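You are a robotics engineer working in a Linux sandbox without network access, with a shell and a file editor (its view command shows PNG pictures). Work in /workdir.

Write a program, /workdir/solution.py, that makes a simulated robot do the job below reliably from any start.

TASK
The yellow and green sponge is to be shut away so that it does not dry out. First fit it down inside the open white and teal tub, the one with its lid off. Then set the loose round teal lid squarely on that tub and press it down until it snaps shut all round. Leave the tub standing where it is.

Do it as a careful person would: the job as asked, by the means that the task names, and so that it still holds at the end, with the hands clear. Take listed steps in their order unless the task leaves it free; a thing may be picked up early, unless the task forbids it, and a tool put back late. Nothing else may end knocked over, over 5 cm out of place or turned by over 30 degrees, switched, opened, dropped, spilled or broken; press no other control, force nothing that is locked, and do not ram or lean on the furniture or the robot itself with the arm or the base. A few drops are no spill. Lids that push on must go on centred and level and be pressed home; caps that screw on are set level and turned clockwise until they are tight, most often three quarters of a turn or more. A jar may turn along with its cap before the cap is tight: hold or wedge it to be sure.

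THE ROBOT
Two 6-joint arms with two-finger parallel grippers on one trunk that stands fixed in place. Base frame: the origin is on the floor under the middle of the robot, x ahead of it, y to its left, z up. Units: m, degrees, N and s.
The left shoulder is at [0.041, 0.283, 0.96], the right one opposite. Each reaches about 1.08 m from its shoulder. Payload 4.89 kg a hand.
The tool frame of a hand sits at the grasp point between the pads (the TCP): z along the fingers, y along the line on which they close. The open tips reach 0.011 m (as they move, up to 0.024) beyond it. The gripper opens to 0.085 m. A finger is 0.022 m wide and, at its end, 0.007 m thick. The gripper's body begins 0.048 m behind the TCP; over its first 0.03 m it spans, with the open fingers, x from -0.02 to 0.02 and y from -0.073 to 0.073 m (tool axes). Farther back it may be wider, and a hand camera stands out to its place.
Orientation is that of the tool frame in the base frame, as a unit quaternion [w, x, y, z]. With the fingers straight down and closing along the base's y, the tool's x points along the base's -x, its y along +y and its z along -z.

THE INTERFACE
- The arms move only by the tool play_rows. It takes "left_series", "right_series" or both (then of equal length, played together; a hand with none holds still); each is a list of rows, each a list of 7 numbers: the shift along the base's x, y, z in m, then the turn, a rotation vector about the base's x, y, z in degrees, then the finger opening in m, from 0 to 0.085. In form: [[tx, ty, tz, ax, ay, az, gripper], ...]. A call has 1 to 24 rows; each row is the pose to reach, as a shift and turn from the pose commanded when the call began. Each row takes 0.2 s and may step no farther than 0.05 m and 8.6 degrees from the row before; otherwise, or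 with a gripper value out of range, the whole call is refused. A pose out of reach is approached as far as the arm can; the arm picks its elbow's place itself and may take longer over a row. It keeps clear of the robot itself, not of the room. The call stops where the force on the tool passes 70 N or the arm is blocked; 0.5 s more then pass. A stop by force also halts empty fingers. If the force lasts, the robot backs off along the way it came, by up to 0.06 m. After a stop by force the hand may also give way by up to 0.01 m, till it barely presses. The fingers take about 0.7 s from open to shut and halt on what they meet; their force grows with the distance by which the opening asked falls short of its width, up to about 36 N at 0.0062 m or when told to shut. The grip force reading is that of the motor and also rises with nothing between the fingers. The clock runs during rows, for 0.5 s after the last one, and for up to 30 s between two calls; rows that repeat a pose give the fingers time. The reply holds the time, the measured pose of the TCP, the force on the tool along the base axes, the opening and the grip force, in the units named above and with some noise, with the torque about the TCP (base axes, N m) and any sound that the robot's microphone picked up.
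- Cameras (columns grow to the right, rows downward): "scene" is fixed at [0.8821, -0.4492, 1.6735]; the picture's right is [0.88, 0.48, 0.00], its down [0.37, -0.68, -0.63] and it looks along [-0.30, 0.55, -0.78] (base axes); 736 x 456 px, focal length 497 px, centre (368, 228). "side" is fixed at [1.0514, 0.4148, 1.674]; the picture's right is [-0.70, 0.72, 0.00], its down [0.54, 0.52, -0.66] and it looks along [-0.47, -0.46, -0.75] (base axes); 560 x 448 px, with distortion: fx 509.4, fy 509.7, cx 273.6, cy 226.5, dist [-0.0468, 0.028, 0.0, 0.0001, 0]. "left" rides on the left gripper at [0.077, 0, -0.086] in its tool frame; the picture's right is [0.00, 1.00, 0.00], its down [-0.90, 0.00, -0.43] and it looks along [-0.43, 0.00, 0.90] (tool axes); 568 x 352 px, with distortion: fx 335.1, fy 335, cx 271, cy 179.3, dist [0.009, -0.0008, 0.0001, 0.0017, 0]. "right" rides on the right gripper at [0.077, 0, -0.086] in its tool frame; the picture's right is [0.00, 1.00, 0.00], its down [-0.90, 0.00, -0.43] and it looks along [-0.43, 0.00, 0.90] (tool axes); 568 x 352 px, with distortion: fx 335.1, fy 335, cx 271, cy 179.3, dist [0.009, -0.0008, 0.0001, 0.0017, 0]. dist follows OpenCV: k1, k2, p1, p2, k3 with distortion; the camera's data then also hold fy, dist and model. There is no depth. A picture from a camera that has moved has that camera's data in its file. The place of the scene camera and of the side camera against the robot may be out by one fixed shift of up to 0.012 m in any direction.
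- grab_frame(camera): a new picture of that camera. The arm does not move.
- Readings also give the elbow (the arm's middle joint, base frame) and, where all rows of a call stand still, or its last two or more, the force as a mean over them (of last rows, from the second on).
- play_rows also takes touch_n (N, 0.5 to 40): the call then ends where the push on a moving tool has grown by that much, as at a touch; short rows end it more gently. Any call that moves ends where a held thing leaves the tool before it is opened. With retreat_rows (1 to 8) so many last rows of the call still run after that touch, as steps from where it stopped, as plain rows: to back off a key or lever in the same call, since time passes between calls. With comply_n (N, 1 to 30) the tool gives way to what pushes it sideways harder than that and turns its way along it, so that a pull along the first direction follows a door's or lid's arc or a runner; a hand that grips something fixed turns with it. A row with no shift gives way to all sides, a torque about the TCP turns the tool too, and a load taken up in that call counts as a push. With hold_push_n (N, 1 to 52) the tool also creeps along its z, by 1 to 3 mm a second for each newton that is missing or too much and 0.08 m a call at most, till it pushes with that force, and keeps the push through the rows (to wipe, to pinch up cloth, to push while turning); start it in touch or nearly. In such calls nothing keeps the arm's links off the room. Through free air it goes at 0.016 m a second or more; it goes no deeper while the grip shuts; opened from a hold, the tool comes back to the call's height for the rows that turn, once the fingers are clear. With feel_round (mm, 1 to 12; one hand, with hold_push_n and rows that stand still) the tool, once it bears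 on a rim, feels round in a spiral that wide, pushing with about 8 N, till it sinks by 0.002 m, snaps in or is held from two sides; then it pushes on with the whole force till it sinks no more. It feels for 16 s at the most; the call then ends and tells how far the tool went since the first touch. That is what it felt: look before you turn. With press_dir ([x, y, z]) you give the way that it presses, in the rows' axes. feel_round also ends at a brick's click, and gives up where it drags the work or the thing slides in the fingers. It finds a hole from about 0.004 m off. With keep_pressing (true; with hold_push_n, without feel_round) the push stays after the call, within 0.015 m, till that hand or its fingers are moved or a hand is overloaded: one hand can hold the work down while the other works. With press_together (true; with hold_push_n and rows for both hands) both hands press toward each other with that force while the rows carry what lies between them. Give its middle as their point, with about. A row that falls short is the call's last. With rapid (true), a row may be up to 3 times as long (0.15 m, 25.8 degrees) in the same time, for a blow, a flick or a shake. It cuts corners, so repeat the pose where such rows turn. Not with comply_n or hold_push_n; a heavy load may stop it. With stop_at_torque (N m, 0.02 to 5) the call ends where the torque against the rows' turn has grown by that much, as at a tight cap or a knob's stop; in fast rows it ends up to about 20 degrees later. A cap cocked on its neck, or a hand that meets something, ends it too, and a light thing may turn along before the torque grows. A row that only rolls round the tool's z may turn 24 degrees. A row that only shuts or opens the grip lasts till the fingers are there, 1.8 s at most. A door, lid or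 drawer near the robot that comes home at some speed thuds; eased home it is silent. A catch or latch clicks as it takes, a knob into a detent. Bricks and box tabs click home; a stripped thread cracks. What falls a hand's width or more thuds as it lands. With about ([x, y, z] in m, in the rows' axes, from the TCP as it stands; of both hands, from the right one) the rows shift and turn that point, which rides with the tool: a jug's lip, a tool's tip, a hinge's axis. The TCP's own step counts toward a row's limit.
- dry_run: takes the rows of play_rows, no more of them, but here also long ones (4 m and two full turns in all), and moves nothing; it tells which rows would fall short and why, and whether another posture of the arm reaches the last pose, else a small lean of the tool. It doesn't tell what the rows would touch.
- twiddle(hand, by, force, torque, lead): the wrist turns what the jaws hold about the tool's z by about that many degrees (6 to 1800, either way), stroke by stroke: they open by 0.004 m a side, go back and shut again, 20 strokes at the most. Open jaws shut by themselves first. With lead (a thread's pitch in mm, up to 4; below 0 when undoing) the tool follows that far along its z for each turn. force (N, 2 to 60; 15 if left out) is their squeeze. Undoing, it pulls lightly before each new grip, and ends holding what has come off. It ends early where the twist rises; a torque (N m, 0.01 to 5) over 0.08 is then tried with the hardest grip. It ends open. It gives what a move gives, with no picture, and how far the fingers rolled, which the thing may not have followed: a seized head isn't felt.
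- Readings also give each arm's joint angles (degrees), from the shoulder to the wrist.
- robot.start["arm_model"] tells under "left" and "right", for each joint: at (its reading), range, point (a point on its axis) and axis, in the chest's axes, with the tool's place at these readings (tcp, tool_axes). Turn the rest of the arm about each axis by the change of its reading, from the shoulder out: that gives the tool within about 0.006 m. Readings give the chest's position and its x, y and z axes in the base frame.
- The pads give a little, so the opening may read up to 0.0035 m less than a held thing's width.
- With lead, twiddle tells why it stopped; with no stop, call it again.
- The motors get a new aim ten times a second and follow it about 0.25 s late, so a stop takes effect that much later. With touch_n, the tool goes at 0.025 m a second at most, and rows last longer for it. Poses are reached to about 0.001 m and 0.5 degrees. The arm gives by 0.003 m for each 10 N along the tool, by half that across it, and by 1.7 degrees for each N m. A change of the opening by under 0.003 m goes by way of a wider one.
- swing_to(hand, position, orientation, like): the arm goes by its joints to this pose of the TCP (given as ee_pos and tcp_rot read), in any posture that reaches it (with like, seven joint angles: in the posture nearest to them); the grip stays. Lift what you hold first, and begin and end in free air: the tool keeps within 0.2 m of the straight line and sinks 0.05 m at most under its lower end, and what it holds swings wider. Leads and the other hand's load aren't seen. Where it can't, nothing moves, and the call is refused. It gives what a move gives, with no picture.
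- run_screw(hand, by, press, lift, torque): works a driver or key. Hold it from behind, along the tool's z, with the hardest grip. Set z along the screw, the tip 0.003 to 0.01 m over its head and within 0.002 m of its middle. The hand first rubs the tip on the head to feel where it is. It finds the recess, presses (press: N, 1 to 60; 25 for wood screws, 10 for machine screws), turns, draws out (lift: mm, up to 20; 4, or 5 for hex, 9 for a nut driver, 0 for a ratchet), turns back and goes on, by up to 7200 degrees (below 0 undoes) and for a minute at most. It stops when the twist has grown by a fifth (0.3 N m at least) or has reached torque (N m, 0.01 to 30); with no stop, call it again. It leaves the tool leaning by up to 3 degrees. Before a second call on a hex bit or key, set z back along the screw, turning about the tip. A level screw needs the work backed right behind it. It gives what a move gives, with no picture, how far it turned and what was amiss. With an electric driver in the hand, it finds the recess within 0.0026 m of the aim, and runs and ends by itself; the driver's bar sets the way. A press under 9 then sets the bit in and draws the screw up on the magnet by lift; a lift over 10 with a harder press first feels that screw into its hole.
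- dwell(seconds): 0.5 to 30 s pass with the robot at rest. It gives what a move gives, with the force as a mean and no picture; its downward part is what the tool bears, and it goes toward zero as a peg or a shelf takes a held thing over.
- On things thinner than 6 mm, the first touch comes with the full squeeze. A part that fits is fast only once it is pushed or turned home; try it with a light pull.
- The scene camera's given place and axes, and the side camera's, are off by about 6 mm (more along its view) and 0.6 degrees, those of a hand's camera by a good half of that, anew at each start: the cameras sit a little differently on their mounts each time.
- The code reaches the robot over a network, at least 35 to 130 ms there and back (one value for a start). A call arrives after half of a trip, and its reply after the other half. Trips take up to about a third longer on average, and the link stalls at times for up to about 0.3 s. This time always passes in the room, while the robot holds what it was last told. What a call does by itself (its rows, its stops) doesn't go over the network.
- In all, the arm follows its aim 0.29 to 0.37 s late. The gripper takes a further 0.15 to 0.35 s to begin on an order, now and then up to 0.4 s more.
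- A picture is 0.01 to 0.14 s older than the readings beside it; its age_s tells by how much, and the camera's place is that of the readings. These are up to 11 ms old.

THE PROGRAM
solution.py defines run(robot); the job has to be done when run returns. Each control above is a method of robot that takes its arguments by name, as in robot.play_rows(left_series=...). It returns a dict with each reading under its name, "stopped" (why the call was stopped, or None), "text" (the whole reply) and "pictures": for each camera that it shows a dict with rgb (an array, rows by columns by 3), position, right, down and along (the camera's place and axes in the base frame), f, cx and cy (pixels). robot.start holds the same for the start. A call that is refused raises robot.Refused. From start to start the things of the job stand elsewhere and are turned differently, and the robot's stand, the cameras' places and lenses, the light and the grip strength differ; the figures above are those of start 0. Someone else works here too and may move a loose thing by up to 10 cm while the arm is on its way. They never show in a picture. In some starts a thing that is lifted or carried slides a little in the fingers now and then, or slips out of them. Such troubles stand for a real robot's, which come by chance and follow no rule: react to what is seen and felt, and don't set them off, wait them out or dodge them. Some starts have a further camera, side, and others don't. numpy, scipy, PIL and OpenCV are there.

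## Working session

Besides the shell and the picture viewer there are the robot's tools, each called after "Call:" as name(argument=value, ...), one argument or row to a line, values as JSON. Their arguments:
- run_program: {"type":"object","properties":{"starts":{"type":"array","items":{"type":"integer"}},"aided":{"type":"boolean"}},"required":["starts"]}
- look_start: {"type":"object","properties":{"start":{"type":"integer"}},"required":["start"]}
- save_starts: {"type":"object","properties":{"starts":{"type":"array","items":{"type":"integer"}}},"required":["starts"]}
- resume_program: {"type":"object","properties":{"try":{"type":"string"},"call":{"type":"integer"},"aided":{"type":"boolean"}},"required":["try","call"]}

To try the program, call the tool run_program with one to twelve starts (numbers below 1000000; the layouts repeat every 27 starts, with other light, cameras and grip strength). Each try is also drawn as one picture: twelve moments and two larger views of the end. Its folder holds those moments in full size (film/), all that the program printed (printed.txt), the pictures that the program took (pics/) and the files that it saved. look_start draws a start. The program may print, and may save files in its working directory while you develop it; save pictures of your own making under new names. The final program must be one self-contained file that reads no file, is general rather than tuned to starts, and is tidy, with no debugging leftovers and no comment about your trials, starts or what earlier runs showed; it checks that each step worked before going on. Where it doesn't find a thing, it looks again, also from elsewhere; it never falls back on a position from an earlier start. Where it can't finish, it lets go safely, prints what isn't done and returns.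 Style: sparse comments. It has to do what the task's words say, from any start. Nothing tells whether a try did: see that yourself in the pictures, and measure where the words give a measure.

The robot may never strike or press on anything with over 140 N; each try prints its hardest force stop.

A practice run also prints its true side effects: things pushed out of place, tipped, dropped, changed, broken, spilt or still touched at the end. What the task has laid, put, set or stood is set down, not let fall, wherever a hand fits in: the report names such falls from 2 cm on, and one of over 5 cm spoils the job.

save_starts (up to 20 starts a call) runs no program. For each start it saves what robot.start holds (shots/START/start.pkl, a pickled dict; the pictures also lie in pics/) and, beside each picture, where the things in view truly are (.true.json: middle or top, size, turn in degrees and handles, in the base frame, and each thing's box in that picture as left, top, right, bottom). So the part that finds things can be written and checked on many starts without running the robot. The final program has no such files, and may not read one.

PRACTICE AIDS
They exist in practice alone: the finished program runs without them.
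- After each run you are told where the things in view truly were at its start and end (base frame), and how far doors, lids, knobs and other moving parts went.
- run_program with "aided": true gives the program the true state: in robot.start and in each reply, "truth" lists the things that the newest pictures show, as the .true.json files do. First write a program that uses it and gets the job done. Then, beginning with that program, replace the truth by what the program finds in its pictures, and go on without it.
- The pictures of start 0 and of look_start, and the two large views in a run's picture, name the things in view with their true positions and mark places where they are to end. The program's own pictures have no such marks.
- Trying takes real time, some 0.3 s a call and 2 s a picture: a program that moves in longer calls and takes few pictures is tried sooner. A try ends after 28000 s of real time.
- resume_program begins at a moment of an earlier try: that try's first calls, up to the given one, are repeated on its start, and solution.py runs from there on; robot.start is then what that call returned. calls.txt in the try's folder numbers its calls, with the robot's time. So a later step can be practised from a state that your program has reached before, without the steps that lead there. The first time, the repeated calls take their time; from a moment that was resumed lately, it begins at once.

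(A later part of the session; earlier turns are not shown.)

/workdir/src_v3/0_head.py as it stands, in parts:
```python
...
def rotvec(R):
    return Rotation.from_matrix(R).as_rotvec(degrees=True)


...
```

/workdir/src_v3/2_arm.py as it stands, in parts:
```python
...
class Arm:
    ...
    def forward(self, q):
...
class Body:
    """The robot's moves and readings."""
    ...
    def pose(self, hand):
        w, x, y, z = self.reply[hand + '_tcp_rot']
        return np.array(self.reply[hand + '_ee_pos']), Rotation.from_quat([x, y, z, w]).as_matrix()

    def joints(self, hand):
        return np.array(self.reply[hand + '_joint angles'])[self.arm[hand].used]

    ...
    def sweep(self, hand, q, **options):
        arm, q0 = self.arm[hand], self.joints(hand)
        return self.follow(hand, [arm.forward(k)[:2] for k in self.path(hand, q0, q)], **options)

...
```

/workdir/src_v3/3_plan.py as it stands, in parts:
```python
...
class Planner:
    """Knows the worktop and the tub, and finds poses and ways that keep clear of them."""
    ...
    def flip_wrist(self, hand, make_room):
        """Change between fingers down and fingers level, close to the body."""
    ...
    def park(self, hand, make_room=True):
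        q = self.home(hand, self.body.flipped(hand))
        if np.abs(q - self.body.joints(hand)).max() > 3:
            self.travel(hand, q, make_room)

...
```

```bash
cd /workdir && cat src/3_plan.py; cat src/dev_log.py; cat dev/build.py
```

```text
# ---------------------------------------------------------------- planning

class Planner:
    """Knows the worktop and the tub, and finds poses and ways that keep clear of them."""

    def __init__(self, body):
        self.body = body
        self.table = None
        self.edge_point, self.inward = None, None
        self.tub = None
        self.blocked = []

    def depth(self, p):
        """How far behind the worktop's front edge p lies."""
        return (np.asarray(p)[..., :3] - self.edge_point) @ self.inward

    def by_distance(self, p):
        return sorted(HANDS, key=lambda h: norm(p - self.body.arm[h].base))

    def gaps(self, hand, q, opening=None, skip=0):
        """The least gaps to the worktop and to the tub; skip leaves out the last balls."""
        balls = self.body.balls(hand, q, opening)
        balls = balls[:len(balls) - skip]
        gaps = np.ones((2, len(balls)))
        if self.table is not None:
            gaps[0] = np.hypot(np.maximum(balls[:, 2] - self.table, 0), np.maximum(-self.depth(balls), 0))
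        if self.tub is not None:
            out = np.linalg.norm(balls[:, :2] - self.tub[:2], axis=1) - LID_R
            gaps[1] = np.hypot(np.maximum(out, 0), np.maximum(balls[:, 2] - self.tub[2] - LID_H, 0))
        return (gaps - balls[:, 3]).min(1)

    def fits(self, hand, qs, opening, worktop, tub=-1.0, skip=0):
        """Whether all these postures exist and keep the given gaps."""
        return all(q is not None and np.all(self.gaps(hand, q, opening, skip) > (worktop, tub)) for q in qs)

    def was_blocked(self, p, R):
        """Whether the hand has met something on its way to a pose much like this one."""
        return any(norm(p - point) < 0.04 and R[:, 2] @ way > 0.8 for point, way in self.blocked)

    def apart(self, hand, q, theirs=None):
        """The least gap to the other arm."""
        a, b = self.body.balls(hand, q), self.body.balls(OTHER[hand], theirs)
        return float((np.linalg.norm(a[:, None, :3] - b[:, :3], axis=2) - a[:, 3:] - b[:, 3]).min())

    def home(self, hand, flipped=False):
        arm = self.body.arm[hand]
        return arm.solve(arm.base + [0.44, -0.06 * arm.side, 0.23], level(0, arm.side) if flipped else DOWN, flipped)

    def lookout(self, hand, attempt):
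        """A posture that overlooks the worktop, another one at each attempt."""
        arm = self.body.arm[hand]
        x, y, yaw = ((0.54, 0.2, 0), (0.66, 0.1, 30), (0.58, 0.0, -20))[attempt % 3]
        return arm.solve(arm.base + [x, -y * arm.side, 0.29], leaning(-yaw * arm.side, 0))

    def raised(self, hand, q, height):
        """The same tool axes at a height above the tub's rim; a stretched arm gains the height by drawing back."""
        arm = self.body.arm[hand]
        p, R = arm.forward(q)[:2]
        if self.tub is None or p[2] > self.tub[2] + height:
            return q
        p[2] = self.tub[2] + height
        found = (arm.solve(p - back * unit(flat(p - arm.base)), R, q[4] < 0) for back in np.arange(0, 0.2, 0.03))
        return next((k for k in found if k is not None), q)

    def open_above(self, hand, q, opening):
        """Whether the hand can come down to this posture past the tub."""
        return self.fits(hand, [q, self.raised(hand, q, -0.02), self.raised(hand, q, 0.03)], opening, 0, 0.01)

    def free_way(self, hand, q0, q1, slack):
        ends = np.min([(0.045, 0.028), self.gaps(hand, q0), self.gaps(hand, q1)], axis=0)
        room, gap = ends - np.maximum(slack * ends, 0.003), min(0.03, self.apart(hand, q0) - 0.003)
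        return all(np.all(self.gaps(hand, q) >= room) and self.apart(hand, q) >= gap for q in np.linspace(q0, q1, 16))

    def route(self, hand, q):
        """Postures that lead to q, or None. Low poses are left and entered vertically."""
        q0 = self.body.joints(hand)
        heights = ((-0.02, -0.02), (0.14, -0.02), (-0.02, 0.14), (0.14, 0.14), (0.22, 0.22))
        for slack, (height, lower) in itertools.product((0, 0.5), heights):
            up, over = self.raised(hand, q0, height), self.raised(hand, q, lower)
            routes = [[up, over, q]]
            if height > 0.2 and not self.body.load[hand]:
                routes.append([up, np.r_[self.home(hand, q[4] < 0)[:5], (q0[5] + q[5]) / 2], over, q])
            for route in routes:
                if all(self.free_way(hand, a, b, slack) for a, b in zip([q0] + route, route)):
                    return [k for k in route[:-1] if min(norm(k - q0), norm(k - q)) > 1] + [q]
        return None

    def travel(self, hand, q, make_room=True):
        """Go to a posture through free air. The move ends early if the hand loses its load."""
        body, other = self.body, OTHER[hand]
        if q is None:
            raise Trouble(f'a pose is out of reach for the {hand} arm')
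        make_room = make_room and not body.load[other]
        if body.flipped(hand) != (q[4] < 0):
            self.flip_wrist(hand, make_room)
        route = self.route(hand, q)
        if route is None and make_room:
            self.park(other, make_room=False)
            route = self.route(hand, q)
        if route is None:
            raise Trouble(f'the {hand} arm found no free way')
        loaded = body.load[hand]
        if not all(body.sweep(hand, k, settle=2 * (k is q)) for k in route) and (not loaded or body.holds(hand)):
            raise Trouble(f'the {hand} arm was stopped on its way')

    def flip_wrist(self, hand, make_room):
        """Change between fingers down and fingers level, close to the body."""
        body = self.body
        self.park(hand, make_room)
        arc = np.linspace(body.joints(hand), self.home(hand, not body.flipped(hand)), 7)
        if make_room and min(self.apart(hand, q) for q in arc) < 0.1:
            self.park(OTHER[hand], make_room=False)
        # A swing has to stay near a straight line, so the first part of the arc goes by rows.
        body.sweep(hand, arc[1])
        body.swing(hand, arc[-1])

    def park(self, hand, make_room=True):
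        q = self.home(hand, self.body.flipped(hand))
        if np.abs(q - self.body.joints(hand)).max() > 3:
            self.travel(hand, q, make_room)

    def viewpoints(self, hand, target, distance, busy=()):
        """Postures from which the hand's camera sees the target, the best first.

        busy lists postures of the other arm to keep clear of; the first is the one to see past.
        """
        arm, now = self.body.arm[hand], self.body.joints(hand)
        radial = bearing(target - arm.base)
        options = [(swing, tilt, roll) for swing in (0, -30, 30, -60, 60)
                   for tilt, roll in ((0, 0), (12, 0), (24, 0), (36, 0), (35, 180), (50, 180), (65, 180))]
        options += [(0, 0, 90), (0, 0, -90)]
        found = []
        for (swing, tilt, roll), far in itertools.product(options, (1, 1.25)):
            R = leaning(radial + swing, tilt, roll)
            sight = R @ turn([0, 1, 0], 7) @ CAMERA_ALONG
            eye = target - sight * distance * far
            q = arm.solve(eye - R @ CAMERA_AT, R)
            if not self.fits(hand, [q], OPEN, 0.025, 0.025) or any(self.apart(hand, q, k) < 0.035 for k in busy):
                continue
            cost = slant(-sight) + 0.15 * abs(swing) + 0.08 * abs(q[5] - now[5]) + 60 * (far - 1)
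            if busy:
                cost += 80 * hidden_share(eye, circle(target, TUB_R, count=24), self.body.balls(OTHER[hand], busy[0]))
            found.append((cost, q, sight))
        chosen = []
        for _, q, sight in sorted(found, key=lambda f: f[0]):
            if all(sight @ other < 0.97 for _, other in chosen):
                chosen.append((q, sight))
        return [q for q, _ in chosen]

    def sponge_grasps(self, hand, centre, frame):
        """Grips on one end of the sponge, leaning along it. frame holds its axes, longest first."""
        arm = self.body.arm[hand]
        standing = abs(frame[2, 0]) > 0.7
        across = 2 if abs(frame[2, 2]) < 0.7 else 1
        opening, held = min(OPEN, SPONGE[across] + 0.03), 0.48 * SPONGE[across]
        height = np.abs(frame[2]) @ SPONGE
        along = unit(flat(frame[:, 1] if standing else frame[:, 0]))
        for u, tilt, roll in itertools.product((along, -along), range(0, 61, 10), (180, 0)):
            R = leaning(bearing(u), tilt, roll)
            if standing:
                tips = centre + UP * (height / 2 - 0.02)
            else:
                tips = centre - u * (SPONGE[0] / 2 - 0.018 - 0.008 * np.sin(np.radians(tilt)))
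                tips[2] = self.table + max(height - 0.028, 0.004 + PAD_HALF * np.sin(np.radians(tilt)))
            p = tips - R[:, 2] * tip_reach(held)
            if self.was_blocked(p, R):
                continue
            before = p - R[:, 2] * 0.045 + UP * 0.025
            qs = [arm.solve(k, R) for k in (p, before, p + UP * 0.04)]
            if any(q is None for q in qs):
                continue
            gap = min(self.gaps(hand, q, opening, skip=2).min() for q in qs)
            balls = arm.balls(qs[0], opening)
            tips_clear = np.linalg.norm(balls[-2:, :2] - self.tub[:2], axis=1).min() > TUB_R + 0.015
            if gap < 0.008 or not tips_clear or not self.open_above(hand, qs[1], opening):
                continue
            # Unknown things stand toward the back of the worktop, so low parts of the arm stay in front.
            low = balls[balls[:, 2] - balls[:, 3] < self.table + 0.12]
            behind = (self.depth(low) + low[:, 3]).max() - self.depth(centre)
            yield dict(hand=hand, p=p, R=R, before=before, q=qs[1], opening=opening, held=held,
                       free=SPONGE[across] + 0.004, centre=R.T @ (centre - p), frame=R.T @ frame,
                       axis=R.T @ (-UP if standing else u),
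                       cost=600 * max(0.03 - gap, 0) + 300 * max(behind - 0.06, 0))

    def insertion(self, grasp):
        """The pose that holds the gripped sponge most nearly upright in the tub, or None."""
        hand = grasp['hand']
        arm = self.body.arm[hand]
        radial = bearing(self.tub - arm.base)
        options = []
        for swing, tilt, roll in itertools.product((0, -18, 18), range(0, 46, 5), (0, 180)):
            R = leaning(radial + swing, tilt, roll)
            askew = slant(-R @ grasp['axis'])
            if askew <= 35:
                options.append((0.6 * max(askew - 12, 0) + 0.4 * tilt + 0.03 * abs(swing), radial + swing, R))
        box = np.array(list(itertools.product((-0.5, 0.5), repeat=3))) * SPONGE
        corners = grasp['centre'] + box @ grasp['frame'].T
        tip, outside = tip_reach(grasp['free']), grasp['free'] / 2 + 0.014
        fingers = [(x, outside, tip - back) for x in (-0.009, 0.009) for back in np.arange(0.008, 0.04, 0.002)]
        for cost, toward, R in sorted(options, key=lambda o: o[0]):
            shifts = np.arange(-0.05, 0.05, 0.001)[:, None] * heading(toward)
            points = np.vstack([corners, fingers]) @ R.T
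            # Go as deep as the opened fingers still fit.
            for depth in np.arange(0.024, 0.011, -0.002):
                rim = R[2, 2] * tip + depth
                radii = np.linalg.norm((points[points[:, 2] < rim] + shifts[:, None])[..., :2], axis=2).max(1)
                if radii.min() < RIM_INNER - 0.001:
                    break
            p = self.tub + shifts[radii.argmin()] - UP * rim
            low_end = R @ (grasp['centre'] + grasp['axis'] * SPONGE[0] / 2)
            above = self.tub - flat(low_end) + UP * (0.02 - points[:, 2].min())
            qs = [arm.solve(k, R) for k in (above, p)]
            if self.fits(hand, qs, grasp['free'], 0.01):
                return dict(p=p, R=R, above=above, qs=qs, cost=cost)
        return None

    def sponge_move(self, centre, frame):
        """The cheapest grip, the insertion that goes with it (None where none does) and their cost."""
        best = (None, None, np.inf)
        for hand in self.by_distance(centre):
            for grasp in self.sponge_grasps(hand, centre, frame):
                insertion = self.insertion(grasp)
                cost = grasp['cost'] + (insertion['cost'] if insertion else 100)
                if cost < best[2]:
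                    best = (grasp, insertion, cost)
            if best[2] < 15:
                break
        return best

    def better_place(self, grasp, centre, frame, cost):
        """A pose that lays the gripped sponge down where moving it into the tub costs clearly less, or None."""
        hand = grasp['hand']
        arm = self.body.arm[hand]
        place = self.beside_tub(centre - self.inward * max(self.depth(centre) - 0.09, 0), arm.side, 0.17)
        best, least = None, cost - 8
        for yaw, flip in itertools.product((-25, 25), (0, 180)):
            spin = turn(UP, bearing(place - arm.base) + yaw + flip - bearing(frame[:, 0]))
            p, R = place + spin @ (grasp['p'] - centre), spin @ grasp['R']
            qs = [arm.solve(k, R) for k in (p, p + UP * 0.04)]
            if self.fits(hand, qs, OPEN, 0.008, 0.008, skip=2):
                cost = self.sponge_move(place, spin @ frame)[2]
                if cost < least:
                    best, least = (p, R), cost
        return best

    def pinch(self, hand, lid, face_up=True):
        """Level poses for the overhanging lid: one to look from, one in front of it and one round its edge."""
        arm = self.body.arm[hand]
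        for swing in (0, 15, -15):
            R = level(bearing(self.inward) + swing * arm.side, arm.side if face_up else -arm.side)
            p = lid - R[:, 2] * (LID_R - PINCH + tip_reach(0.01))
            front = p - R[:, 2] * 0.04
            qs = [arm.solve(k, R, True) for k in (front + UP * 0.09, front, p)]
            if self.fits(hand, qs, PINCH_OPENING, 0.005, 0.005, skip=2):
                return dict(p=p, R=R, front=front, q=qs[0])
        return None

    def pull(self, hand, lid):
        """Poses that draw the lid with two fingertips from behind till it overhangs the edge, or None."""
        arm = self.body.arm[hand]
        options = []
        for angle, tilt, roll in itertools.product(range(-45, 46, 15), range(0, 41, 10), (0, 180)):
            back = turn(UP, angle) @ self.inward
            goal = lid - back * (self.depth(lid) - LID_INSIDE) / (back @ self.inward)
            way = np.linspace(lid, goal, 8)
            room = np.linalg.norm((way - self.tub)[1:, :2], axis=1).min() - LID_R - TUB_R
            if room > 0.005:
                options.append((0.3 * abs(angle) + 0.6 * tilt + 0.05 * roll + 400 * max(0.06 - room, 0),
                                back, goal, leaning(bearing(back), tilt, roll)))
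        for _, back, goal, R in sorted(options, key=lambda o: o[0]):
            # The fingers' near edges meet the lid's top edge.
            lean = np.radians(slant(-R[:, 2]))
            reach = np.sqrt(LID_R ** 2 - (PULL_OPENING / 2) ** 2) + 0.006 * np.tan(lean) + PAD_HALF * (lean < 0.02)
            start, end = (tcp_for_tips(np.r_[(k + back * (reach + more))[:2], self.table], R, PULL_OPENING)
                          for k, more in ((lid, 0.012), (goal, 0)))
            qs = [arm.solve(k, R) for k in (start + UP * 0.05, *np.linspace(start, end, 7))]
            if (self.fits(hand, qs, PULL_OPENING, 0.012, 0.01, skip=2) and self.open_above(hand, qs[0], PULL_OPENING)
                    and not self.was_blocked(start, R) and any(self.pinch(h, goal) for h in HANDS)):
                return dict(start=start, end=end, R=R, back=back, goal=goal, q=qs[0])
        return None

    def beside_tub(self, p, side, distance):
        """p moved along the worktop's edge, to the left for side 1, till it is that far to the side of the tub."""
        sideways = np.cross(UP, self.inward) * side
        return p + sideways * max(distance - (p - self.tub) @ sideways, 0)

    def drag(self, hand, thing):
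        """Poses that slide a thing by its top to the side of the tub, or else toward the edge; or None."""
        arm = self.body.arm[hand]
        goal = self.beside_tub(thing, 1 if np.cross(self.inward, thing - self.tub)[2] > 0 else -1, 0.18)
        goal = goal + self.inward * max(0.04 - self.depth(goal), 0)
        if norm(goal - thing) < 0.02:
            goal = thing - self.inward * (self.depth(thing) - 0.06)
        contact = thing + unit(flat(thing - self.tub)) * 0.012 + UP * (thing[2] - self.table)
        contact = contact + self.inward * max(0.015 - self.depth(contact), 0)
        for tilt, swing, roll in itertools.product(range(0, 46, 9), (0, -30, 30, -60, 60), (0, 180, 90, -90)):
            R = leaning(bearing(thing - arm.base) + swing, tilt, roll)
            start = tcp_for_tips(contact, R, 0)
            qs = [arm.solve(k, R) for k in (start + UP * 0.04, *np.linspace(start, start + goal - thing, 5))]
            if self.fits(hand, qs, 0, 0.012, 0.01, skip=2) and self.open_above(hand, qs[0], 0):
                return dict(start=start, by=goal - thing, q=qs[0])
        return None

    def laying(self, hand):
        """The level tool axes for bringing the lid onto the tub, and the posture there."""
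        arm = self.body.arm[hand]
        radial = bearing(self.tub - arm.base)
        for swing in (0, 15, -15, 30, -30):
            R = level(radial + swing * arm.side, arm.side)
            qs = [arm.solve(self.tub - R[:, 2] * back + UP * up, R, True)
                  for back, up in ((0.07, 0), (0.13, 0), (0.08, 0.04))]
            if self.fits(hand, qs, 0.03, 0.015):
                return R, qs[0]
        raise Trouble('the tub is out of reach for the lid')

    def nudge(self, lid, beyond):
        """Poses for two fingertips that push the lid's edge till the lid is over the tub's middle, or None."""
        off = flat(self.tub - lid)
        reach = np.sqrt(LID_R ** 2 - (NUDGE_OPENING / 2) ** 2)
        finger = np.array(list(itertools.product(np.linspace(-PAD_HALF, PAD_HALF, 12), [0],
                                                 tip_reach(NUDGE_OPENING) - np.arange(0, 0.03, 0.002))))
        leans = [(90, 180), *itertools.product((0, 15, -15, 30, -30, -45), (0, 180))]
        hands = sorted(self.by_distance(self.tub), key=lambda h: not self.body.flipped(h))
        for aside, (tilt, roll), hand in itertools.product((0, 15, -15, 30, -30, 45, -45), leans, hands):
            way = heading(bearing(off) + aside)
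            R = leaning(bearing(way), tilt, roll)
            points = finger @ R.T
            low = points[:, 2].min()
            front = (points[points[:, 2] < low + 0.012] @ way).max()
            end = self.tub - way * (reach + front - beyond) - UP * (low + 0.007)
            # The lid's near edge rises as it comes in, and so do the fingers.
            start = end - way * (norm(off) + beyond + 0.008) - UP * 0.004
            before = start - way * 0.02 if tilt == 90 else start + UP * 0.04
            qs = [self.body.arm[hand].solve(k, R, tilt == 90) for k in (before, start, end)]
            if self.fits(hand, qs, NUDGE_OPENING, 0.015, 0.004, skip=2):
                return dict(hand=hand, before=before, start=start, end=end, qs=qs)
        return None

    def pressing(self, spread):
        """The hand and the tool axes that reach all over the tub's mouth with the least lean."""
        for tilt, hand in itertools.product(range(0, 46, 5), sorted(self.by_distance(self.tub), key=self.body.flipped)):
            arm = self.body.arm[hand]
            out = unit(flat(self.tub - arm.base))
            R = leaning(bearing(out), tilt)
            qs = [arm.solve(tcp_for_tips(self.tub + k, R, 0), R) for k in (UP * 0.055, out * spread + UP * 0.02)]
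            if all(q is not None for q in qs):
                return hand, R, qs[0]
        raise Trouble('the tub is out of reach from above')


np.set_printoptions(precision=4, suppress=True, linewidth=200)

CALLS = [0]


def NOTE(*a):
    with open('log.txt', 'a') as f:
        print(*a, file=f)


def LOG(b, hand, n, options):
    CALLS[0] += 1
    if n is None:
        return NOTE('  #%d look' % CALLS[0], hand)
    r = b.reply
    extra = [l.replace('the force on the tool changed by as much as was asked', 'TOUCH').split('; the commanded')[0][:150] for l in r['text'].split('\n') if not l.startswith(('left', 'right', 'chest', 'time'))]
    tr = ' '.join('%s%s%s' % (t['name'][-6:], t['centre'], t.get('tilt') or '') for t in r.get('truth', []) if t['name'] in ('sponge', 'lid', 'stain powder tub'))
    for h in HANDS:
        if getattr(b, 'load', {}).get(h):
            t = TRUE(r, 'sponge' if len(b.load[h]) == 2 else 'lid')
            if t:
                p, R = b.pose(h)
                tr += ' INHAND %s' % np.round(R.T @ (np.array(t['centre']) - p) * 1000).astype(int)
    NOTE('  #%d' % CALLS[0], r['time_s'], hand[0], n, options or '', r[hand + '_ee_pos'], 'F', r[hand + '_contact_force'], 'w', r[hand + '_gripper_width'], r[hand + '_grip_force'], extra or '', tr)


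def TRUE(r, name):
    for t in r.get('truth', []):
        if t['name'] == name:
            return t

import sys
dev = len(sys.argv) > 1 and sys.argv[1] == 'dev'
parts = ['0_head', '1_see', '2_arm', '3_plan'] + (['dev_log'] if dev else []) + ['4_job']
text = '\n\n\n'.join(open(f'/workdir/src/{p}.py').read().strip('\n') for p in parts) + '\n'
if not dev:
    text = ''.join(l for l in text.splitlines(True) if not l.rstrip().endswith('# DEV'))
for extra in sys.argv[2:]:
    text += '\n\n' + open(extra).read()
compile(text, 'solution.py', 'exec')
open('/workdir/solution.py', 'w').write(text)
print(len(text.splitlines()), 'lines')
```

```bash
cd /workdir && sed -n 420,700p src/4_job.py; python3 dev/build.py dev
```

```text
        droop = self.eyes.droop(hand)
        rise = self.plan.tub[2] + CARRY + 0.1 * np.sin(np.radians(droop)) - self.body.pose(hand)[0][2]
        if rise > 0.008:
            self.body.shift(hand, UP * rise, step=0.012)
        return droop

    def lay_lid(self, hand, watcher):
        """Lay the lid on the rim, a little short of the middle: the lower finger stays outside the tub."""
        body, plan, eyes = self.body, self.plan, self.eyes
        waiting = body.pose(hand)

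        def across(p, R=None):
            body.line(hand, np.r_[p[:2], body.pose(hand)[0][2]], R)

        for attempt in range(5):
            tub = plan.tub
            eyes.find('tub', seen_by=watcher)
            moved = norm(plan.tub - tub)
            R, q = plan.laying(hand)
            if not watcher or moved > 0.02 or plan.apart(hand, q) < 0.03:
                watcher = eyes.watch_tub(OTHER[hand], [q, plan.raised(hand, q, CARRY)])
            if not body.holds(hand) or self.hold_clear(hand) > MOST_DROOP:
                break
            ahead, aside = R[:, 2], R[:, 0]
            goal = plan.tub - ahead * (TUB_R + 0.004 + tip_reach(0.01)) + UP * (LID_H / 2 + 0.0005)
            across(goal, R)
            if not body.holds(hand):
                break
            droop = self.hold_clear(hand)
            ready = droop <= MOST_DROOP and (eyes.tub_unmoved(body.last_view) or (attempt and moved < 0.003))
            lid = eyes.held_lid(hand, watcher or body.fixed_cameras[0], droop) if ready else None
            if lid is not None:
                goal += aside * ((plan.tub - lid) @ aside)
                body.shift(hand, flat(goal - body.pose(hand)[0]) - UP * 0.015, step=0.008, settle=1)
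                # A lid that droops a little is levelled by the rim.
                body.touch(hand, goal, force=4.5, step=0.0025)
                if body.pose(hand)[0][2] < goal[2] + 0.004 or not body.holds(hand):
                    self.release(hand, 0.04)
                    body.shift(hand, -ahead * 0.03, step=0.005)
                    eyes.lid = plan.tub + flat(lid - plan.tub) @ ahead * ahead + UP * 0.003
                    return watcher
                self.hold_clear(hand)
            across(*waiting)
        if body.holds(hand):
            self.lay_down(hand, *self.taken_from)
        return None

    def lid_is_square(self, tolerance):
        above_rim = self.eyes.lid[2] - self.plan.tub[2]
        return slant(self.eyes.lid_normal) < tolerance and above_rim < 0.001 * (tolerance + 0.3)

    def nudge_lid(self, beyond):
        """Push a cocked lid along the rim till its skirt drops over. Returns the hand that watches."""
        body, plan, eyes = self.body, self.plan, self.eyes
        # A cocked lid hangs down on the side to which it is off; if that disagrees, the tub has shifted.
        off, low = flat(eyes.lid - plan.tub), unit(flat(eyes.lid_normal))
        if not 0.004 < norm(off) < TUB_R or unit(off) @ low < 0.5:
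            plan.tub = np.r_[(eyes.lid - low * 0.005)[:2], plan.tub[2]]
        nudge = plan.nudge(eyes.lid, beyond)
        if nudge is None:
            raise Trouble('the lid cannot be reached for centring')
        hand = nudge['hand']
        watcher = OTHER[hand]
        NOTE('nudge', hand, off, low, nudge['qs'][0])  # DEV
        if plan.apart(hand, nudge['qs'][2]) < 0.03 or not body.flipped(hand):
            watcher = eyes.watch_tub(watcher, nudge['qs'])
        body.grip(hand, NUDGE_OPENING)
        plan.travel(hand, nudge['qs'][0])
        body.line(hand, nudge['start'], step=0.006)
        body.touch(hand, nudge['end'], force=5, step=0.0015)
        body.line(hand, nudge['start'] + UP * 0.004, step=0.005, settle=0)
        body.line(hand, nudge['before'] + UP * 0.004, step=0.01)
        eyes.lid = plan.tub + UP * 0.001
        return watcher

    def press_lid(self, tolerance):
        """Press the lid's middle till it snaps, then all round. True if it then lies evenly low."""
        body, plan, eyes = self.body, self.plan, self.eyes
        for _ in range(3):
            plan.tub = np.r_[eyes.lid[:2], plan.tub[2]]
            hand, R, q = plan.pressing(0.04)
            body.grip(hand, 0)
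            plan.travel(hand, q)
            eyes.find('lid', seen_by=hand)
            if not self.lid_is_square(tolerance):
                return False
            if norm(flat(eyes.lid - plan.tub)) < 0.006 and body.opening[hand] == 0:
                break
        top = np.r_[eyes.lid[:2], plan.tub[2] + 0.005]

        def press(point, force):
            body.line(hand, tcp_for_tips(point + UP * 0.006, R, 0), R, step=0.012)
            body.touch(hand, tcp_for_tips(point - UP * 0.025, R, 0), force=force, step=0.0014)
            snapped, height = body.heard('snap'), body.pose(hand)[0][2] - tcp_for_tips(point, R, 0)[2]
            body.line(hand, tcp_for_tips(point + UP * 0.006, R, 0), step=0.006, settle=0)
            NOTE('press', force, snapped, height)  # DEV
            return snapped or body.heard('snap'), height

        for force in (20, 32, 45):
            snapped = press(top, force)[0]
            if snapped:
                break
        around = [press(point, min(force, 25)) for point in circle(top, 0.04, count=4)]
        body.line(hand, body.arm[hand].forward(q)[0])
        self.snapped = self.snapped or snapped or any(s for s, _ in around)
        return self.snapped and np.ptp([h for _, h in around]) < 0.002

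    def clear_hands(self):
        """Set down whatever is still held and move both hands away."""
        for hand in HANDS:
            try:
                if self.body.holds(hand):
                    self.lay_down(hand, *self.taken_from)
                self.plan.park(hand)
            except Exception as trouble:
                print(f'The {hand} hand could not be cleared: {trouble}')


def run(robot):
    job = Job(robot)
    steps = [(job.eyes.map_worktop, 'the sponge is not in the tub and the lid is not on'),
             (job.stow_sponge, 'the sponge is not in the tub and the lid is not on'),
             (job.shut_tub, 'the lid is not snapped shut')]
    for step, undone in steps:
        for last_try in (False, True):
            try:
                step()
                break
            except Exception as trouble:
                NOTE('trouble', repr(trouble), __import__('traceback').format_exc()[-400:] if not isinstance(trouble, Trouble) else '')  # DEV
                job.clear_hands()
                if last_try:
                    print(f'Not done: {undone} ({trouble}).')
                    return
    job.clear_hands()
    print('The sponge is in the tub and the lid has snapped shut.')
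1551 lines
```

Call:
run_program(
  starts=[885103],
  aided=true,
)

```text
start 885103: the program ran to its end; ended at 153 s after 100 calls; force stops 0; side effects: none; picture: runs/043_start885103/film.png
truly, at the start (base frame, m): sponge middle [0.839, -0.155, 0.874]; stain powder tub middle [0.847, 0.066, 0.921], turned 69.0 degrees
truly, at the end (base frame, m): sponge middle [0.839, -0.155, 0.874]; stain powder tub middle [0.847, 0.066, 0.921], turned 69.0 degrees; lid middle [0.77, 0.25, 0.863], turned -90.0 degrees
truly, parts that move: top drawer slides from 0 (shut) to 440 (open) mm: 0 at the start, 0 to 0 on the way, 0 at the end
Not done: the sponge is not in the tub and the lid is not on (the sponge would not go into the tub).
```

```bash
cd /workdir && head -70 runs/043_start885103/log.txt | cut -c1-260; cat runs/043_start885103/pics/019_right.json | head -60 | tr -d '\n ' | cut -c1-900
```

```text
  #1 2.9 l 9  [0.6003, 0.2192, 1.248] F [-0.1, 0.2, 0.9] w 0.0852 0.1  sponge[0.839, -0.155, 0.874] er tub[0.847, 0.066, 0.921] lid[0.77, 0.25, 0.863]
  #2 6.1 r 12  [0.599, -0.2196, 1.2504] F [-1.0, -0.4, 0.4] w 0.0854 0.1  sponge[0.839, -0.155, 0.874] er tub[0.847, 0.066, 0.921] lid[0.77, 0.25, 0.863]
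  #3 look scene
  #4 look side
  #5 look left
  #6 look right
  #7 16.9 l 24  [0.7703, 0.1003, 1.1107] F [0.6, 0.9, 0.5] w 0.0852 0.0  sponge[0.839, -0.155, 0.874] er tub[0.847, 0.066, 0.921] lid[0.77, 0.25, 0.863]
  #8 18.9 l 6  [0.7741, 0.0923, 1.1028] F [0.5, -0.7, 0.6] w 0.0852 0.0  sponge[0.839, -0.155, 0.874] er tub[0.847, 0.066, 0.921] lid[0.77, 0.25, 0.863]
  #9 look left
  rim [0.8452 0.0639 0.9807] 0.9027777777777778
map 3.576390027999878 0.8557188229079581 [0.633  0.243  0.8557] [1. 0. 0.] [0.8452 0.0639 0.9807] [ 0.837  -0.156   0.8867] [0.771  0.246  0.8605] {'left': (array([ 0.0014,  0.0003, -0.0011]), 0.649689257144928), 'right': (array([ 0.0063, -0.0034,  0.0034]), 0
  #10 23.8 r 14  [0.8379, -0.1564, 1.0276] F [0.9, 0.1, 0.2] w 0.0854 0.0  sponge[0.839, -0.155, 0.874] er tub[0.847, 0.066, 0.921] lid[0.77, 0.25, 0.863]
  #11 look right
  sponge [ 0.841  -0.1538  0.8712] 130.8873419846763 [0. 0. 1.] 0.9329568147659302
plan ('right', np.float64(12.648119135732374), 59.99999999999999) 19.999999999999993 False
  #12 27.4 l 11  [0.7568, 0.1873, 1.0596] F [0.0, -0.3, 0.3] w 0.0852 0.1  sponge[0.839, -0.155, 0.874] er tub[0.847, 0.066, 0.921] lid[0.77, 0.25, 0.863]
  #13 32.6 r 24  [0.7957, -0.0941, 0.9592] F [-0.1, -0.4, -0.2] w 0.0854 0.0  sponge[0.839, -0.155, 0.874] er tub[0.847, 0.066, 0.921] lid[0.77, 0.25, 0.863]
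  #14 33.6 r 5  [0.7957, -0.0939, 0.9581] F [-0.2, -0.5, -0.2] w 0.0854 0.0  sponge[0.839, -0.155, 0.874] er tub[0.847, 0.066, 0.921] lid[0.77, 0.25, 0.863]
  #15 look right
  sponge [ 0.839  -0.155   0.8712] 130.4855592626673 [0. 0. 1.] 0.9411957263946533
plan ('right', np.float64(12.23436129248573), 59.99999999999999) 19.999999999999993 False
  #16 35.7 l 4  [0.7576, 0.1859, 1.0595] F [1.4, 0.1, 0.2] w 0.0852 0.0  sponge[0.839, -0.155, 0.874] er tub[0.847, 0.066, 0.921] lid[0.77, 0.25, 0.863]
  #17 36.7 r 2  [0.7956, -0.0939, 0.9581] F [-0.3, -0.8, 0.1] w 0.0854 0.1  sponge[0.839, -0.155, 0.874] er tub[0.847, 0.066, 0.921] lid[0.77, 0.25, 0.863]
  #18 37.7 r 4  [0.7956, -0.0939, 0.9581] F [0.8, -0.5, 0.1] w 0.0854 0.0  sponge[0.839, -0.155, 0.874] er tub[0.847, 0.066, 0.921] lid[0.77, 0.25, 0.863]
  #19 look right
  sponge [ 0.839  -0.1549  0.8712] 130.53010141498558 [0. 0. 1.] 0.9399692416191101
plan ('right', np.float64(12.234296577675686), 59.999999999999986) 19.999999999999993 False
  #20 39.9 l 4  [0.7576, 0.1859, 1.0606] F [-0.3, 0.2, 0.1] w 0.0852 0.1  sponge[0.839, -0.155, 0.874] er tub[0.847, 0.066, 0.921] lid[0.77, 0.25, 0.863]
  #21 40.9 r 2  [0.7956, -0.0939, 0.9581] F [0.3, 0.1, 0.1] w 0.0854 0.1  sponge[0.839, -0.155, 0.874] er tub[0.847, 0.066, 0.921] lid[0.77, 0.25, 0.863]
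  #22 41.8 r 4  [0.7956, -0.0939, 0.9581] F [-0.1, 0.3, -0.3] w 0.0854 0.0  sponge[0.839, -0.155, 0.874] er tub[0.847, 0.066, 0.921] lid[0.77, 0.25, 0.863]
  #23 look right
  sponge [ 0.839  -0.1549  0.8712] 131.0019966178895 [0. 0. 1.] 0.9402354955673218
plan ('right', np.float64(12.233457851058793), 59.99999999999999) 19.999999999999993 False
  #24 44.0 l 4  [0.7579, 0.1865, 1.0607] F [-0.8, 0.6, -0.8] w 0.0852 0.1  sponge[0.839, -0.155, 0.874] er tub[0.847, 0.066, 0.921] lid[0.77, 0.25, 0.863]
  #25 45.0 r 2  [0.7956, -0.0939, 0.9581] F [0.0, 1.3, 0.2] w 0.0854 0.1  sponge[0.839, -0.155, 0.874] er tub[0.847, 0.066, 0.921] lid[0.77, 0.25, 0.863]
  #26 46.0 r 4  [0.7956, -0.0939, 0.9581] F [-0.2, -0.4, 0.0] w 0.0854 0.1  sponge[0.839, -0.155, 0.874] er tub[0.847, 0.066, 0.921] lid[0.77, 0.25, 0.863]
  #27 look right
  sponge [ 0.839  -0.155   0.8712] 130.36504500199487 [0. 0. 1.] 0.9412453174591064
plan ('right', np.float64(12.234589648806782), 59.99999999999999) 19.999999999999993 False
  #28 48.1 l 4  [0.7577, 0.1857, 1.0604] F [0.0, -0.1, -1.0] w 0.0852 0.0  sponge[0.839, -0.155, 0.874] er tub[0.847, 0.066, 0.921] lid[0.77, 0.25, 0.863]
  #29 49.1 r 2  [0.7956, -0.0939, 0.9581] F [-0.6, -0.9, -0.4] w 0.0854 0.0  sponge[0.839, -0.155, 0.874] er tub[0.847, 0.066, 0.921] lid[0.77, 0.25, 0.863]
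  #30 50.1 r 4  [0.7956, -0.0939, 0.9581] F [0.7, -0.3, -0.4] w 0.0854 0.1  sponge[0.839, -0.155, 0.874] er tub[0.847, 0.066, 0.921] lid[0.77, 0.25, 0.863]
  #31 look right
  sponge [ 0.8389 -0.1549  0.8712] 130.6694215992179 [0. 0. 1.] 0.9402711987495422
plan ('right', np.float64(12.234053394233236), 59.99999999999999) 19.999999999999993 False
  #32 52.3 l 4  [0.7579, 0.1866, 1.0605] F [-0.1, 0.0, 0.6] w 0.0852 0.1  sponge[0.839, -0.155, 0.874] er tub[0.847, 0.066, 0.921] lid[0.77, 0.25, 0.863]
  #33 53.2 r 2  [0.7956, -0.0939, 0.9581] F [0.7, -0.5, 1.5] w 0.0854 0.1  sponge[0.839, -0.155, 0.874] er tub[0.847, 0.066, 0.921] lid[0.77, 0.25, 0.863]
  #34 54.2 r 4  [0.7956, -0.0939, 0.9581] F [-0.5, 0.7, -0.8] w 0.0854 0.0  sponge[0.839, -0.155, 0.874] er tub[0.847, 0.066, 0.921] lid[0.77, 0.25, 0.863]
  #35 look right
  sponge [ 0.839  -0.155   0.8712] 130.90484778879497 [0. 0. 1.] 0.9399321675300598
plan ('right', np.float64(12.233620860210836), 59.99999999999999) 19.999999999999993 False
  #36 56.4 l 4  [0.7569, 0.1869, 1.0605] F [-0.4, -0.2, -0.3] w 0.0852 0.0  sponge[0.839, -0.155, 0.874] er tub[0.847, 0.066, 0.921] lid[0.77, 0.25, 0.863]
  #37 57.4 r 2  [0.7956, -0.0939, 0.9581] F [0.3, -0.1, -0.5] w 0.0854 0.0  sponge[0.839, -0.155, 0.874] er tub[0.847, 0.066, 0.921] lid[0.77, 0.25, 0.863]
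  #38 58.3 r 4  [0.7956, -0.0939, 0.9581] F [0.7, 0.0, 0.2] w 0.0854 0.0  sponge[0.839, -0.155, 0.874] er tub[0.847, 0.066, 0.921] lid[0.77, 0.25, 0.863]
  #39 look right
  sponge [ 0.8391 -0.155   0.8712] 131.05781707601582 [0. 0. 1.] 0.9410857558250427
plan ('right', np.float64(12.233344663058155), 59.99999999999999) 19.999999999999993 False
  #40 60.5 l 4  [0.7577, 0.1857, 1.0593] F [-0.4, -0.9, -0.4] w 0.0852 0.0  sponge[0.839, -0.155, 0.874] er tub[0.847, 0.066, 0.921] lid[0.77, 0.25, 0.863]
  #41 61.5 r 2  [0.7956, -0.0939, 0.9581] F [-0.2, 0.1, -0.5] w 0.0854 0.1  sponge[0.839, -0.155, 0.874] er tub[0.847, 0.066, 0.921] lid[0.77, 0.25, 0.863]
  #42 62.4 r 4  [0.7956, -0.0939, 0.9581] F [1.2, -0.1, 0.2] w 0.0854 0.0  sponge[0.839, -0.155, 0.874] er tub[0.847, 0.066, 0.921] lid[0.77, 0.25, 0.863]
  #43 look right
  sponge [ 0.839  -0.1551  0.8712] 130.3339720029734 [0. 0. 1.] 0.9412384033203125
plan ('right', np.float64(12.234636866605053), 59.99999999999999) 19.999999999999993 False
  #44 64.5 l 4  [0.7568, 0.1865, 1.0603] F [-0.4, -0.7, -0.2] w 0.0852 0.0  sponge[0.839, -0.155, 0.874] er tub[0.847, 0.066, 0.921] lid[0.77, 0.25, 0.863]
  #45 65.5 r 2  [0.7956, -0.0939, 0.9581] F [-0.3, 0.1, 0.4] w 0.0854 0.0  sponge[0.839, -0.155, 0.874] er tub[0.847, 0.066, 0.921] lid[0.77, 0.25, 0.863]
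  #46 66.5 r 4  [0.7956, -0.0939, 0.9581] F [0.2, 0.6, 0.4] w 0.0854 0.0  sponge[0.839, -0.155, 0.874] er tub[0.847, 0.066, 0.921] lid[0.77, 0.25, 0.863]
  #47 look right
  sponge [ 0.839  -0.155   0.8712] 130.67368464755242 [0. 0. 1.] 0.940329372882843
plan ('right', np.float64(12.234026236929962), 59.999999999999986) 19.999999999999993 False
  #48 68.7 l 4  [0.7579, 0.1864, 1.061] F [0.1, -0.2, 0.4] w 0.0852 0.0  sponge[0.839, -0.155, 0.874] er tub[0.847, 0.066, 0.921] lid[0.77, 0.25, 0.863]
{"position":[0.7718,-0.0724,1.0681],"right":[-0.7853,-0.617,-0.05],"down":[-0.5025,0.6827,-0.5305],"along":[0.3615,-0.3915,-0.8462],"f":335.1,"cx":271.0,"cy":179.3,"fy":335.0,"dist":[0.009,-0.0008,0.0001,0.0017,0],"model":"radial","age_s":0.023}
```

```bash
cd /workdir && cat > /tmp/probe.py <<'E'
def run(robot):
    print(robot.start['text'])
    for d in ([-0.009, 0, -0.03], [0, 0, -0.01], [0, 0, 0.01], [0.01, 0, 0], [-0.01, 0, 0], [0, 0.01, 0], [0, -0.01, 0]):
        print(d, robot.dry_run(right_series=[d + [0, 0, 0, 0.085]])['text'])
    r = robot.play_rows(right_series=[[-0.009, 0, -0.03, 0, 0, 0, 0.085]] * 3)
    print(r['text'], r['stopped'], list(r))
E
cp /tmp/probe.py solution.py
```

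```text
(no output)
```

Call:
resume_program(
  try="043_start885103",
  call=14,
)

```text
start 885103: the program ran to its end; ended at 36 s after 8 calls; force stops 0; side effects: none; picture: runs/044_start885103/film.png
truly, at the start (base frame, m): sponge middle [0.839, -0.155, 0.874]; stain powder tub middle [0.847, 0.066, 0.921], turned 69.0 degrees
truly, at the end (base frame, m): sponge middle [0.839, -0.155, 0.874]; stain powder tub middle [0.847, 0.066, 0.921], turned 69.0 degrees; lid middle [0.77, 0.25, 0.863], turned -90.0 degrees; top drawer middle [0.847, -0.207, 0.705], slid to 0.0 (shut 0.0, open 0.44); brown wax tin's lid middle [0.97, 0.12, 0.878], turned -90.0 degrees; brown wax tin middle [0.97, 0.12, 0.869], turned -90.0 degrees; left brown Gresparo loafer middle [1.08, -0.005, 0.9], turned 0.0 degrees; right blue trainer middle [1.065, -0.298, 0.914], turned 2.0 degrees; polishing brush middle [1.03, 0.212, 0.877], turned 8.0 degrees; left white tennis shoe middle [1.16, -0.15, 0.908], turned 6.0 degrees; blue cloth middle [1.022, 0.388, 0.859], its own corners [[0.893, 0.507, 0.86], [0.901, 0.268, 0.859], [1.142, 0.274, 0.859], [1.135, 0.513, 0.859]], 100% lying open; second drawer middle [0.847, -0.207, 0.534], slid to 0.0 (shut 0.0, open 0.44)
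truly, parts that move: top drawer slides from 0 (shut) to 440 (open) mm: 0 at the start, 0 to 0 on the way, 0 at the end; second drawer slides from 0 (shut) to 440 (open) mm: 0 at the start, 0 to 0 on the way, 0 at the end
left_ee_pos: [0.7568, 0.187, 1.0594]
left_tcp_rot: [0.246, 0.75, -0.381, 0.481]
left_contact_force: [0.4, 0.7, 0.1]
left_torque: [0.01, 0.01, 0.02]
left_gripper_width: 0.0852
left_grip_force: 0.1
left_joint angles: [-8.1, 25.9, 0.0, 104.5, 175.9, 36.5, 142.0]
left_elbow: [0.2457, 0.439, 1.3434]
right_ee_pos: [0.7959, -0.094, 0.9579]
right_tcp_rot: [0.19, 0.782, -0.394, 0.443]
right_contact_force: [-0.7, -0.6, 0.2]
right_torque: [0.0, -0.05, -0.01]
right_gripper_width: 0.0854
right_grip_force: 0.1
right_joint angles: [28.6, 48.7, 0.0, 69.1, 135.2, 145.9, -107.2]
right_elbow: [0.3375, -0.2631, 1.2427]
right hand out of reach, approached as far as the arm can: row 1 (row 1: the arm would meet the robot's body; short by 0.008 m and 1.0 degrees)
right joints allow a turn about the tool's z of: [140.0, 0.0]
chest position: [-0.0, 0.0001, 0.9599]
chest axes: [[1.0, 0.0, 0.0], [0.0, 1.0, 0.0], [0.0, 0.0, 1.0]]
[-0.009, 0, -0.03] every row is in reach
[0, 0, -0.01] every row is in reach
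[0, 0, 0.01] every row is in reach
[0.01, 0, 0] every row is in reach
[-0.01, 0, 0] every row is in reach
[0, 0.01, 0] every row is in reach
[0, -0.01, 0] every row is in reach
time_s: 35.6
left_ee_pos: [0.7567, 0.187, 1.0594]
left_tcp_rot: [0.246, 0.75, -0.381, 0.481]
left_contact_force: [0.5, 0.7, -0.3]
left_mean force: [-0.1, -0.08, -0.27]
left_torque: [0.02, -0.04, -0.02]
left_gripper_width: 0.0852
left_grip_force: 0.1
left_joint angles: [-8.1, 25.9, 0.0, 104.5, 175.9, 36.5, 142.0]
left_elbow: [0.2457, 0.439, 1.3434]
right_ee_pos: [0.7865, -0.0948, 0.9286]
right_tcp_rot: [0.19, 0.783, -0.394, 0.443]
right_contact_force: [0.8, 1.0, 0.5]
right_mean force: [-0.39, 0.14, -0.2]
right_torque: [-0.01, 0.01, -0.02]
right_gripper_width: 0.0854
right_grip_force: 0.0
right_joint angles: [28.9, 49.7, 0.0, 72.0, 138.7, 146.0, -106.8]
right_elbow: [0.3407, -0.257, 1.2359]
right joints allow a turn about the tool's z of: [140.0, -60.0]
chest position: [-0.0, 0.0001, 0.9599]
chest axes: [[1.0, 0.0, 0.0], [0.0, 1.0, 0.0], [0.0, 0.0, 1.0]] None ['stopped', 'text', 'time_s', 'left_ee_pos', 'left_tcp_rot', 'left_contact_force', 'left_mean force', 'left_torque', 'left_gripper_width', 'left_grip_force', 'left_joint angles', 'left_elbow', 'right_ee_pos', 'right_tcp_rot', 'right_contact_force', 'right_mean force', 'right_torque', 'right_gripper_width', 'right_grip_force', 'right_joint angles', 'right_elbow', "right joints allow a turn about the tool's z of", 'chest position', 'chest axes', 'pictures']
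```

```bash
cd /workdir && cat > dev/t15.py <<'E'
def run(robot):
    import re
    body = Body(robot)
    hand = 'right'
    arm = body.arm[hand]
    print(arm.range)
    q0 = body.joints(hand)
    base = np.array([0, 30, 70, 110, 90, 0.])
    body.sweep(hand, base)
    shown = 0
    for q3 in (50, 80, 110, 135, 160, 185):
        base[3] = q3
        line = []
        for q5 in range(-165, 166, 30):
            base[5] = q5
            body.sweep(hand, base) if q5 == -165 else None
            qn = body.joints(hand)
            p0, R0 = body.pose(hand)
            out = []
            for ends in (np.arange(126, 172, 3.), np.arange(54, 8, -3.)):
                qs = list(np.linspace(qn, base, 7)[1:]) + [np.r_[base[:4], (90 + ends[0]) / 2, q5]] + [np.r_[base[:4], k, q5] for k in ends]
                rows = []
                for q in qs:
                    p, R = arm.forward(q)[:2]
                    rows.append([float(v) for v in (*(p - p0), *rotvec(R @ R0.T), 0.085)])
                try:
                    t = robot.dry_run(right_series=rows)['text']
                except robot.Refused as e:
                    t = 'REFUSED ' + str(e)
                if shown < 4 and 'every' not in t:
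                    print(t); shown += 1
                m = re.search(r'rows? (\d+)', t)
                out.append('--' if 'every' in t else ('%d%s' % (qs[int(m.group(1)) - 1][4], 'b' if 'body' in t else 'x') if m else '?'))
            line.append('/'.join(out))
        print(q3, ' '.join('%10s' % s for s in line))
E
python3 dev/build.py dev dev/t15.py
```

```text
1588 lines
```

Call:
run_program(
  starts=[885103],
  aided=true,
)

```text
start 885103: the program ran to its end; ended at 40 s after 152 calls; force stops 0; side effects: none; picture: runs/045_start885103/film.png
truly, at the start (base frame, m): sponge middle [0.839, -0.155, 0.874]; stain powder tub middle [0.847, 0.066, 0.921], turned 69.0 degrees
truly, at the end (base frame, m): sponge middle [0.839, -0.155, 0.874]; stain powder tub middle [0.847, 0.066, 0.921], turned 69.0 degrees; shoe box middle [1.27, -0.15, 1.413], turned -90.0 degrees; box lid middle [1.27, -0.15, 1.457], turned -90.0 degrees
truly, parts that move: top drawer slides from 0 (shut) to 440 (open) mm: 0 at the start, 0 to 0 on the way, 0 at the end
[[-170.  170.]
 [ -95.  112.]
 [   2.  164.]
 [ -66.  273.]
 [-170.  170.]
 [-175.  175.]]
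right hand would fall short: row 23 (row 23: joint 5 at its end (1 is at the shoulder); short by 0.004 m and 2.0 degrees; no clear posture reaches the last pose from here; it does with the tool turned by [15.0, -2.0, 2.0] degrees about the base axes)
right hand would fall short: row 17, 18, 19, 20, 21, 22, 23 (row 17: the arm would meet the robot's body; short by 0.009 m and 2.0 degrees; no clear posture reaches the last pose from here; it does with the tool turned by [15.0, -2.0, -1.0] degrees about the base axes)
right hand would fall short: row 17, 18, 19, 20, 21, 22, 23 (row 17: the arm would meet the robot's body; short by 0.007 m and 2.0 degrees; no clear posture reaches the last pose from here; it does with the tool turned by [5.0, -2.0, 14.0] degrees about the base axes)
right hand would fall short: row 21, 22, 23 (row 21: the arm would meet the robot's body; short by 0.015 m and 4.0 degrees; another posture of the arm reaches the last pose)
50    171x/--    153b/--    153b/--    165b/--      --/--      --/--    165x/--    90x/90x    89x/89x    89x/89x    89x/89x    89x/89x
80      --/--    150b/--    153b/--    162b/--      --/--      --/--    90x/90x    90x/90x    90x/90x    90x/90x    90x/90x    90x/90x
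110      --/--    147b/--    150b/--    159b/--      --/--      --/--    90x/90x    90x/90x    90x/90x    90x/90x    90x/90x    90x/90x
135      --/--    147b/--    147b/--    159b/--      --/--      --/--      --/--    90x/90x    89x/89x    89x/89x    89x/89x    89x/89x
160      --/--    147b/--    150b/--    159b/--      --/--      --/--    90x/90x    90x/90x    90x/90x    90x/90x    90x/90x    90x/90x
185      --/--    150b/--    150b/--    159b/--    171x/--    171x/--    90x/90x    90x/90x    90x/90x    90x/90x    90x/90x    90x/90x
```

```bash
cd /workdir && cat > dev/t15.py <<'E'
def run(robot):
    import re
    body = Body(robot)
    plan = Planner(body)
    for hand, flipped in (('right', 0), ('left', 0), ('right', 1), ('left', 1)):
        arm = body.arm[hand]
        if flipped:
            plan.flip_wrist(hand, True)
        sg = -1 if flipped else 1
        base = np.array([0, 20, 70, 110, 90 * sg, 0.])
        print(hand, flipped, body.joints(hand))
        print('   ', ' '.join('%9d' % s for s in range(-165, 166, 15)))
        for q3 in ((-10, 30, 70) if flipped else (70, 135, 190)):
            base[3], base[5] = q3, 0
            body.sweep(hand, base)
            line = []
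            qn = body.joints(hand)
            p0, R0 = body.pose(hand)
            for q5 in range(-165, 166, 15):
                base[5] = q5
                out = []
                for ends in (np.arange(132, 160, 1.5), np.arange(54, 18, -3.)):
                    qs = list(np.linspace(qn, base, 5)[1:]) + [np.r_[base[:4], sg * (90 + ends[0]) / 2, q5]] + [np.r_[base[:4], sg * k, q5] for k in ends]
                    rows = []
                    for q in qs:
                        p, R = arm.forward(q)[:2]
                        rows.append([float(v) for v in (*(p - p0), *rotvec(R @ R0.T), 0.085)])
                    try:
                        t = robot.dry_run(**{hand + '_series': rows})['text']
                    except robot.Refused as e:
                        t = 'REFUSED ' + str(e)
                    m = re.search(r'rows? (\d+)', t)
                    out.append('-' if 'every' in t else ('%d%s' % (abs(qs[int(m.group(1)) - 1][4]), 'b' if 'body' in t else 'x') if m else '?'))
                line.append('/'.join(out))
            print('%3d' % q3, ' '.join('%9s' % s for s in line))
        plan.park(hand)
E
python3 dev/build.py dev dev/t15.py
```

```text
1589 lines
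```

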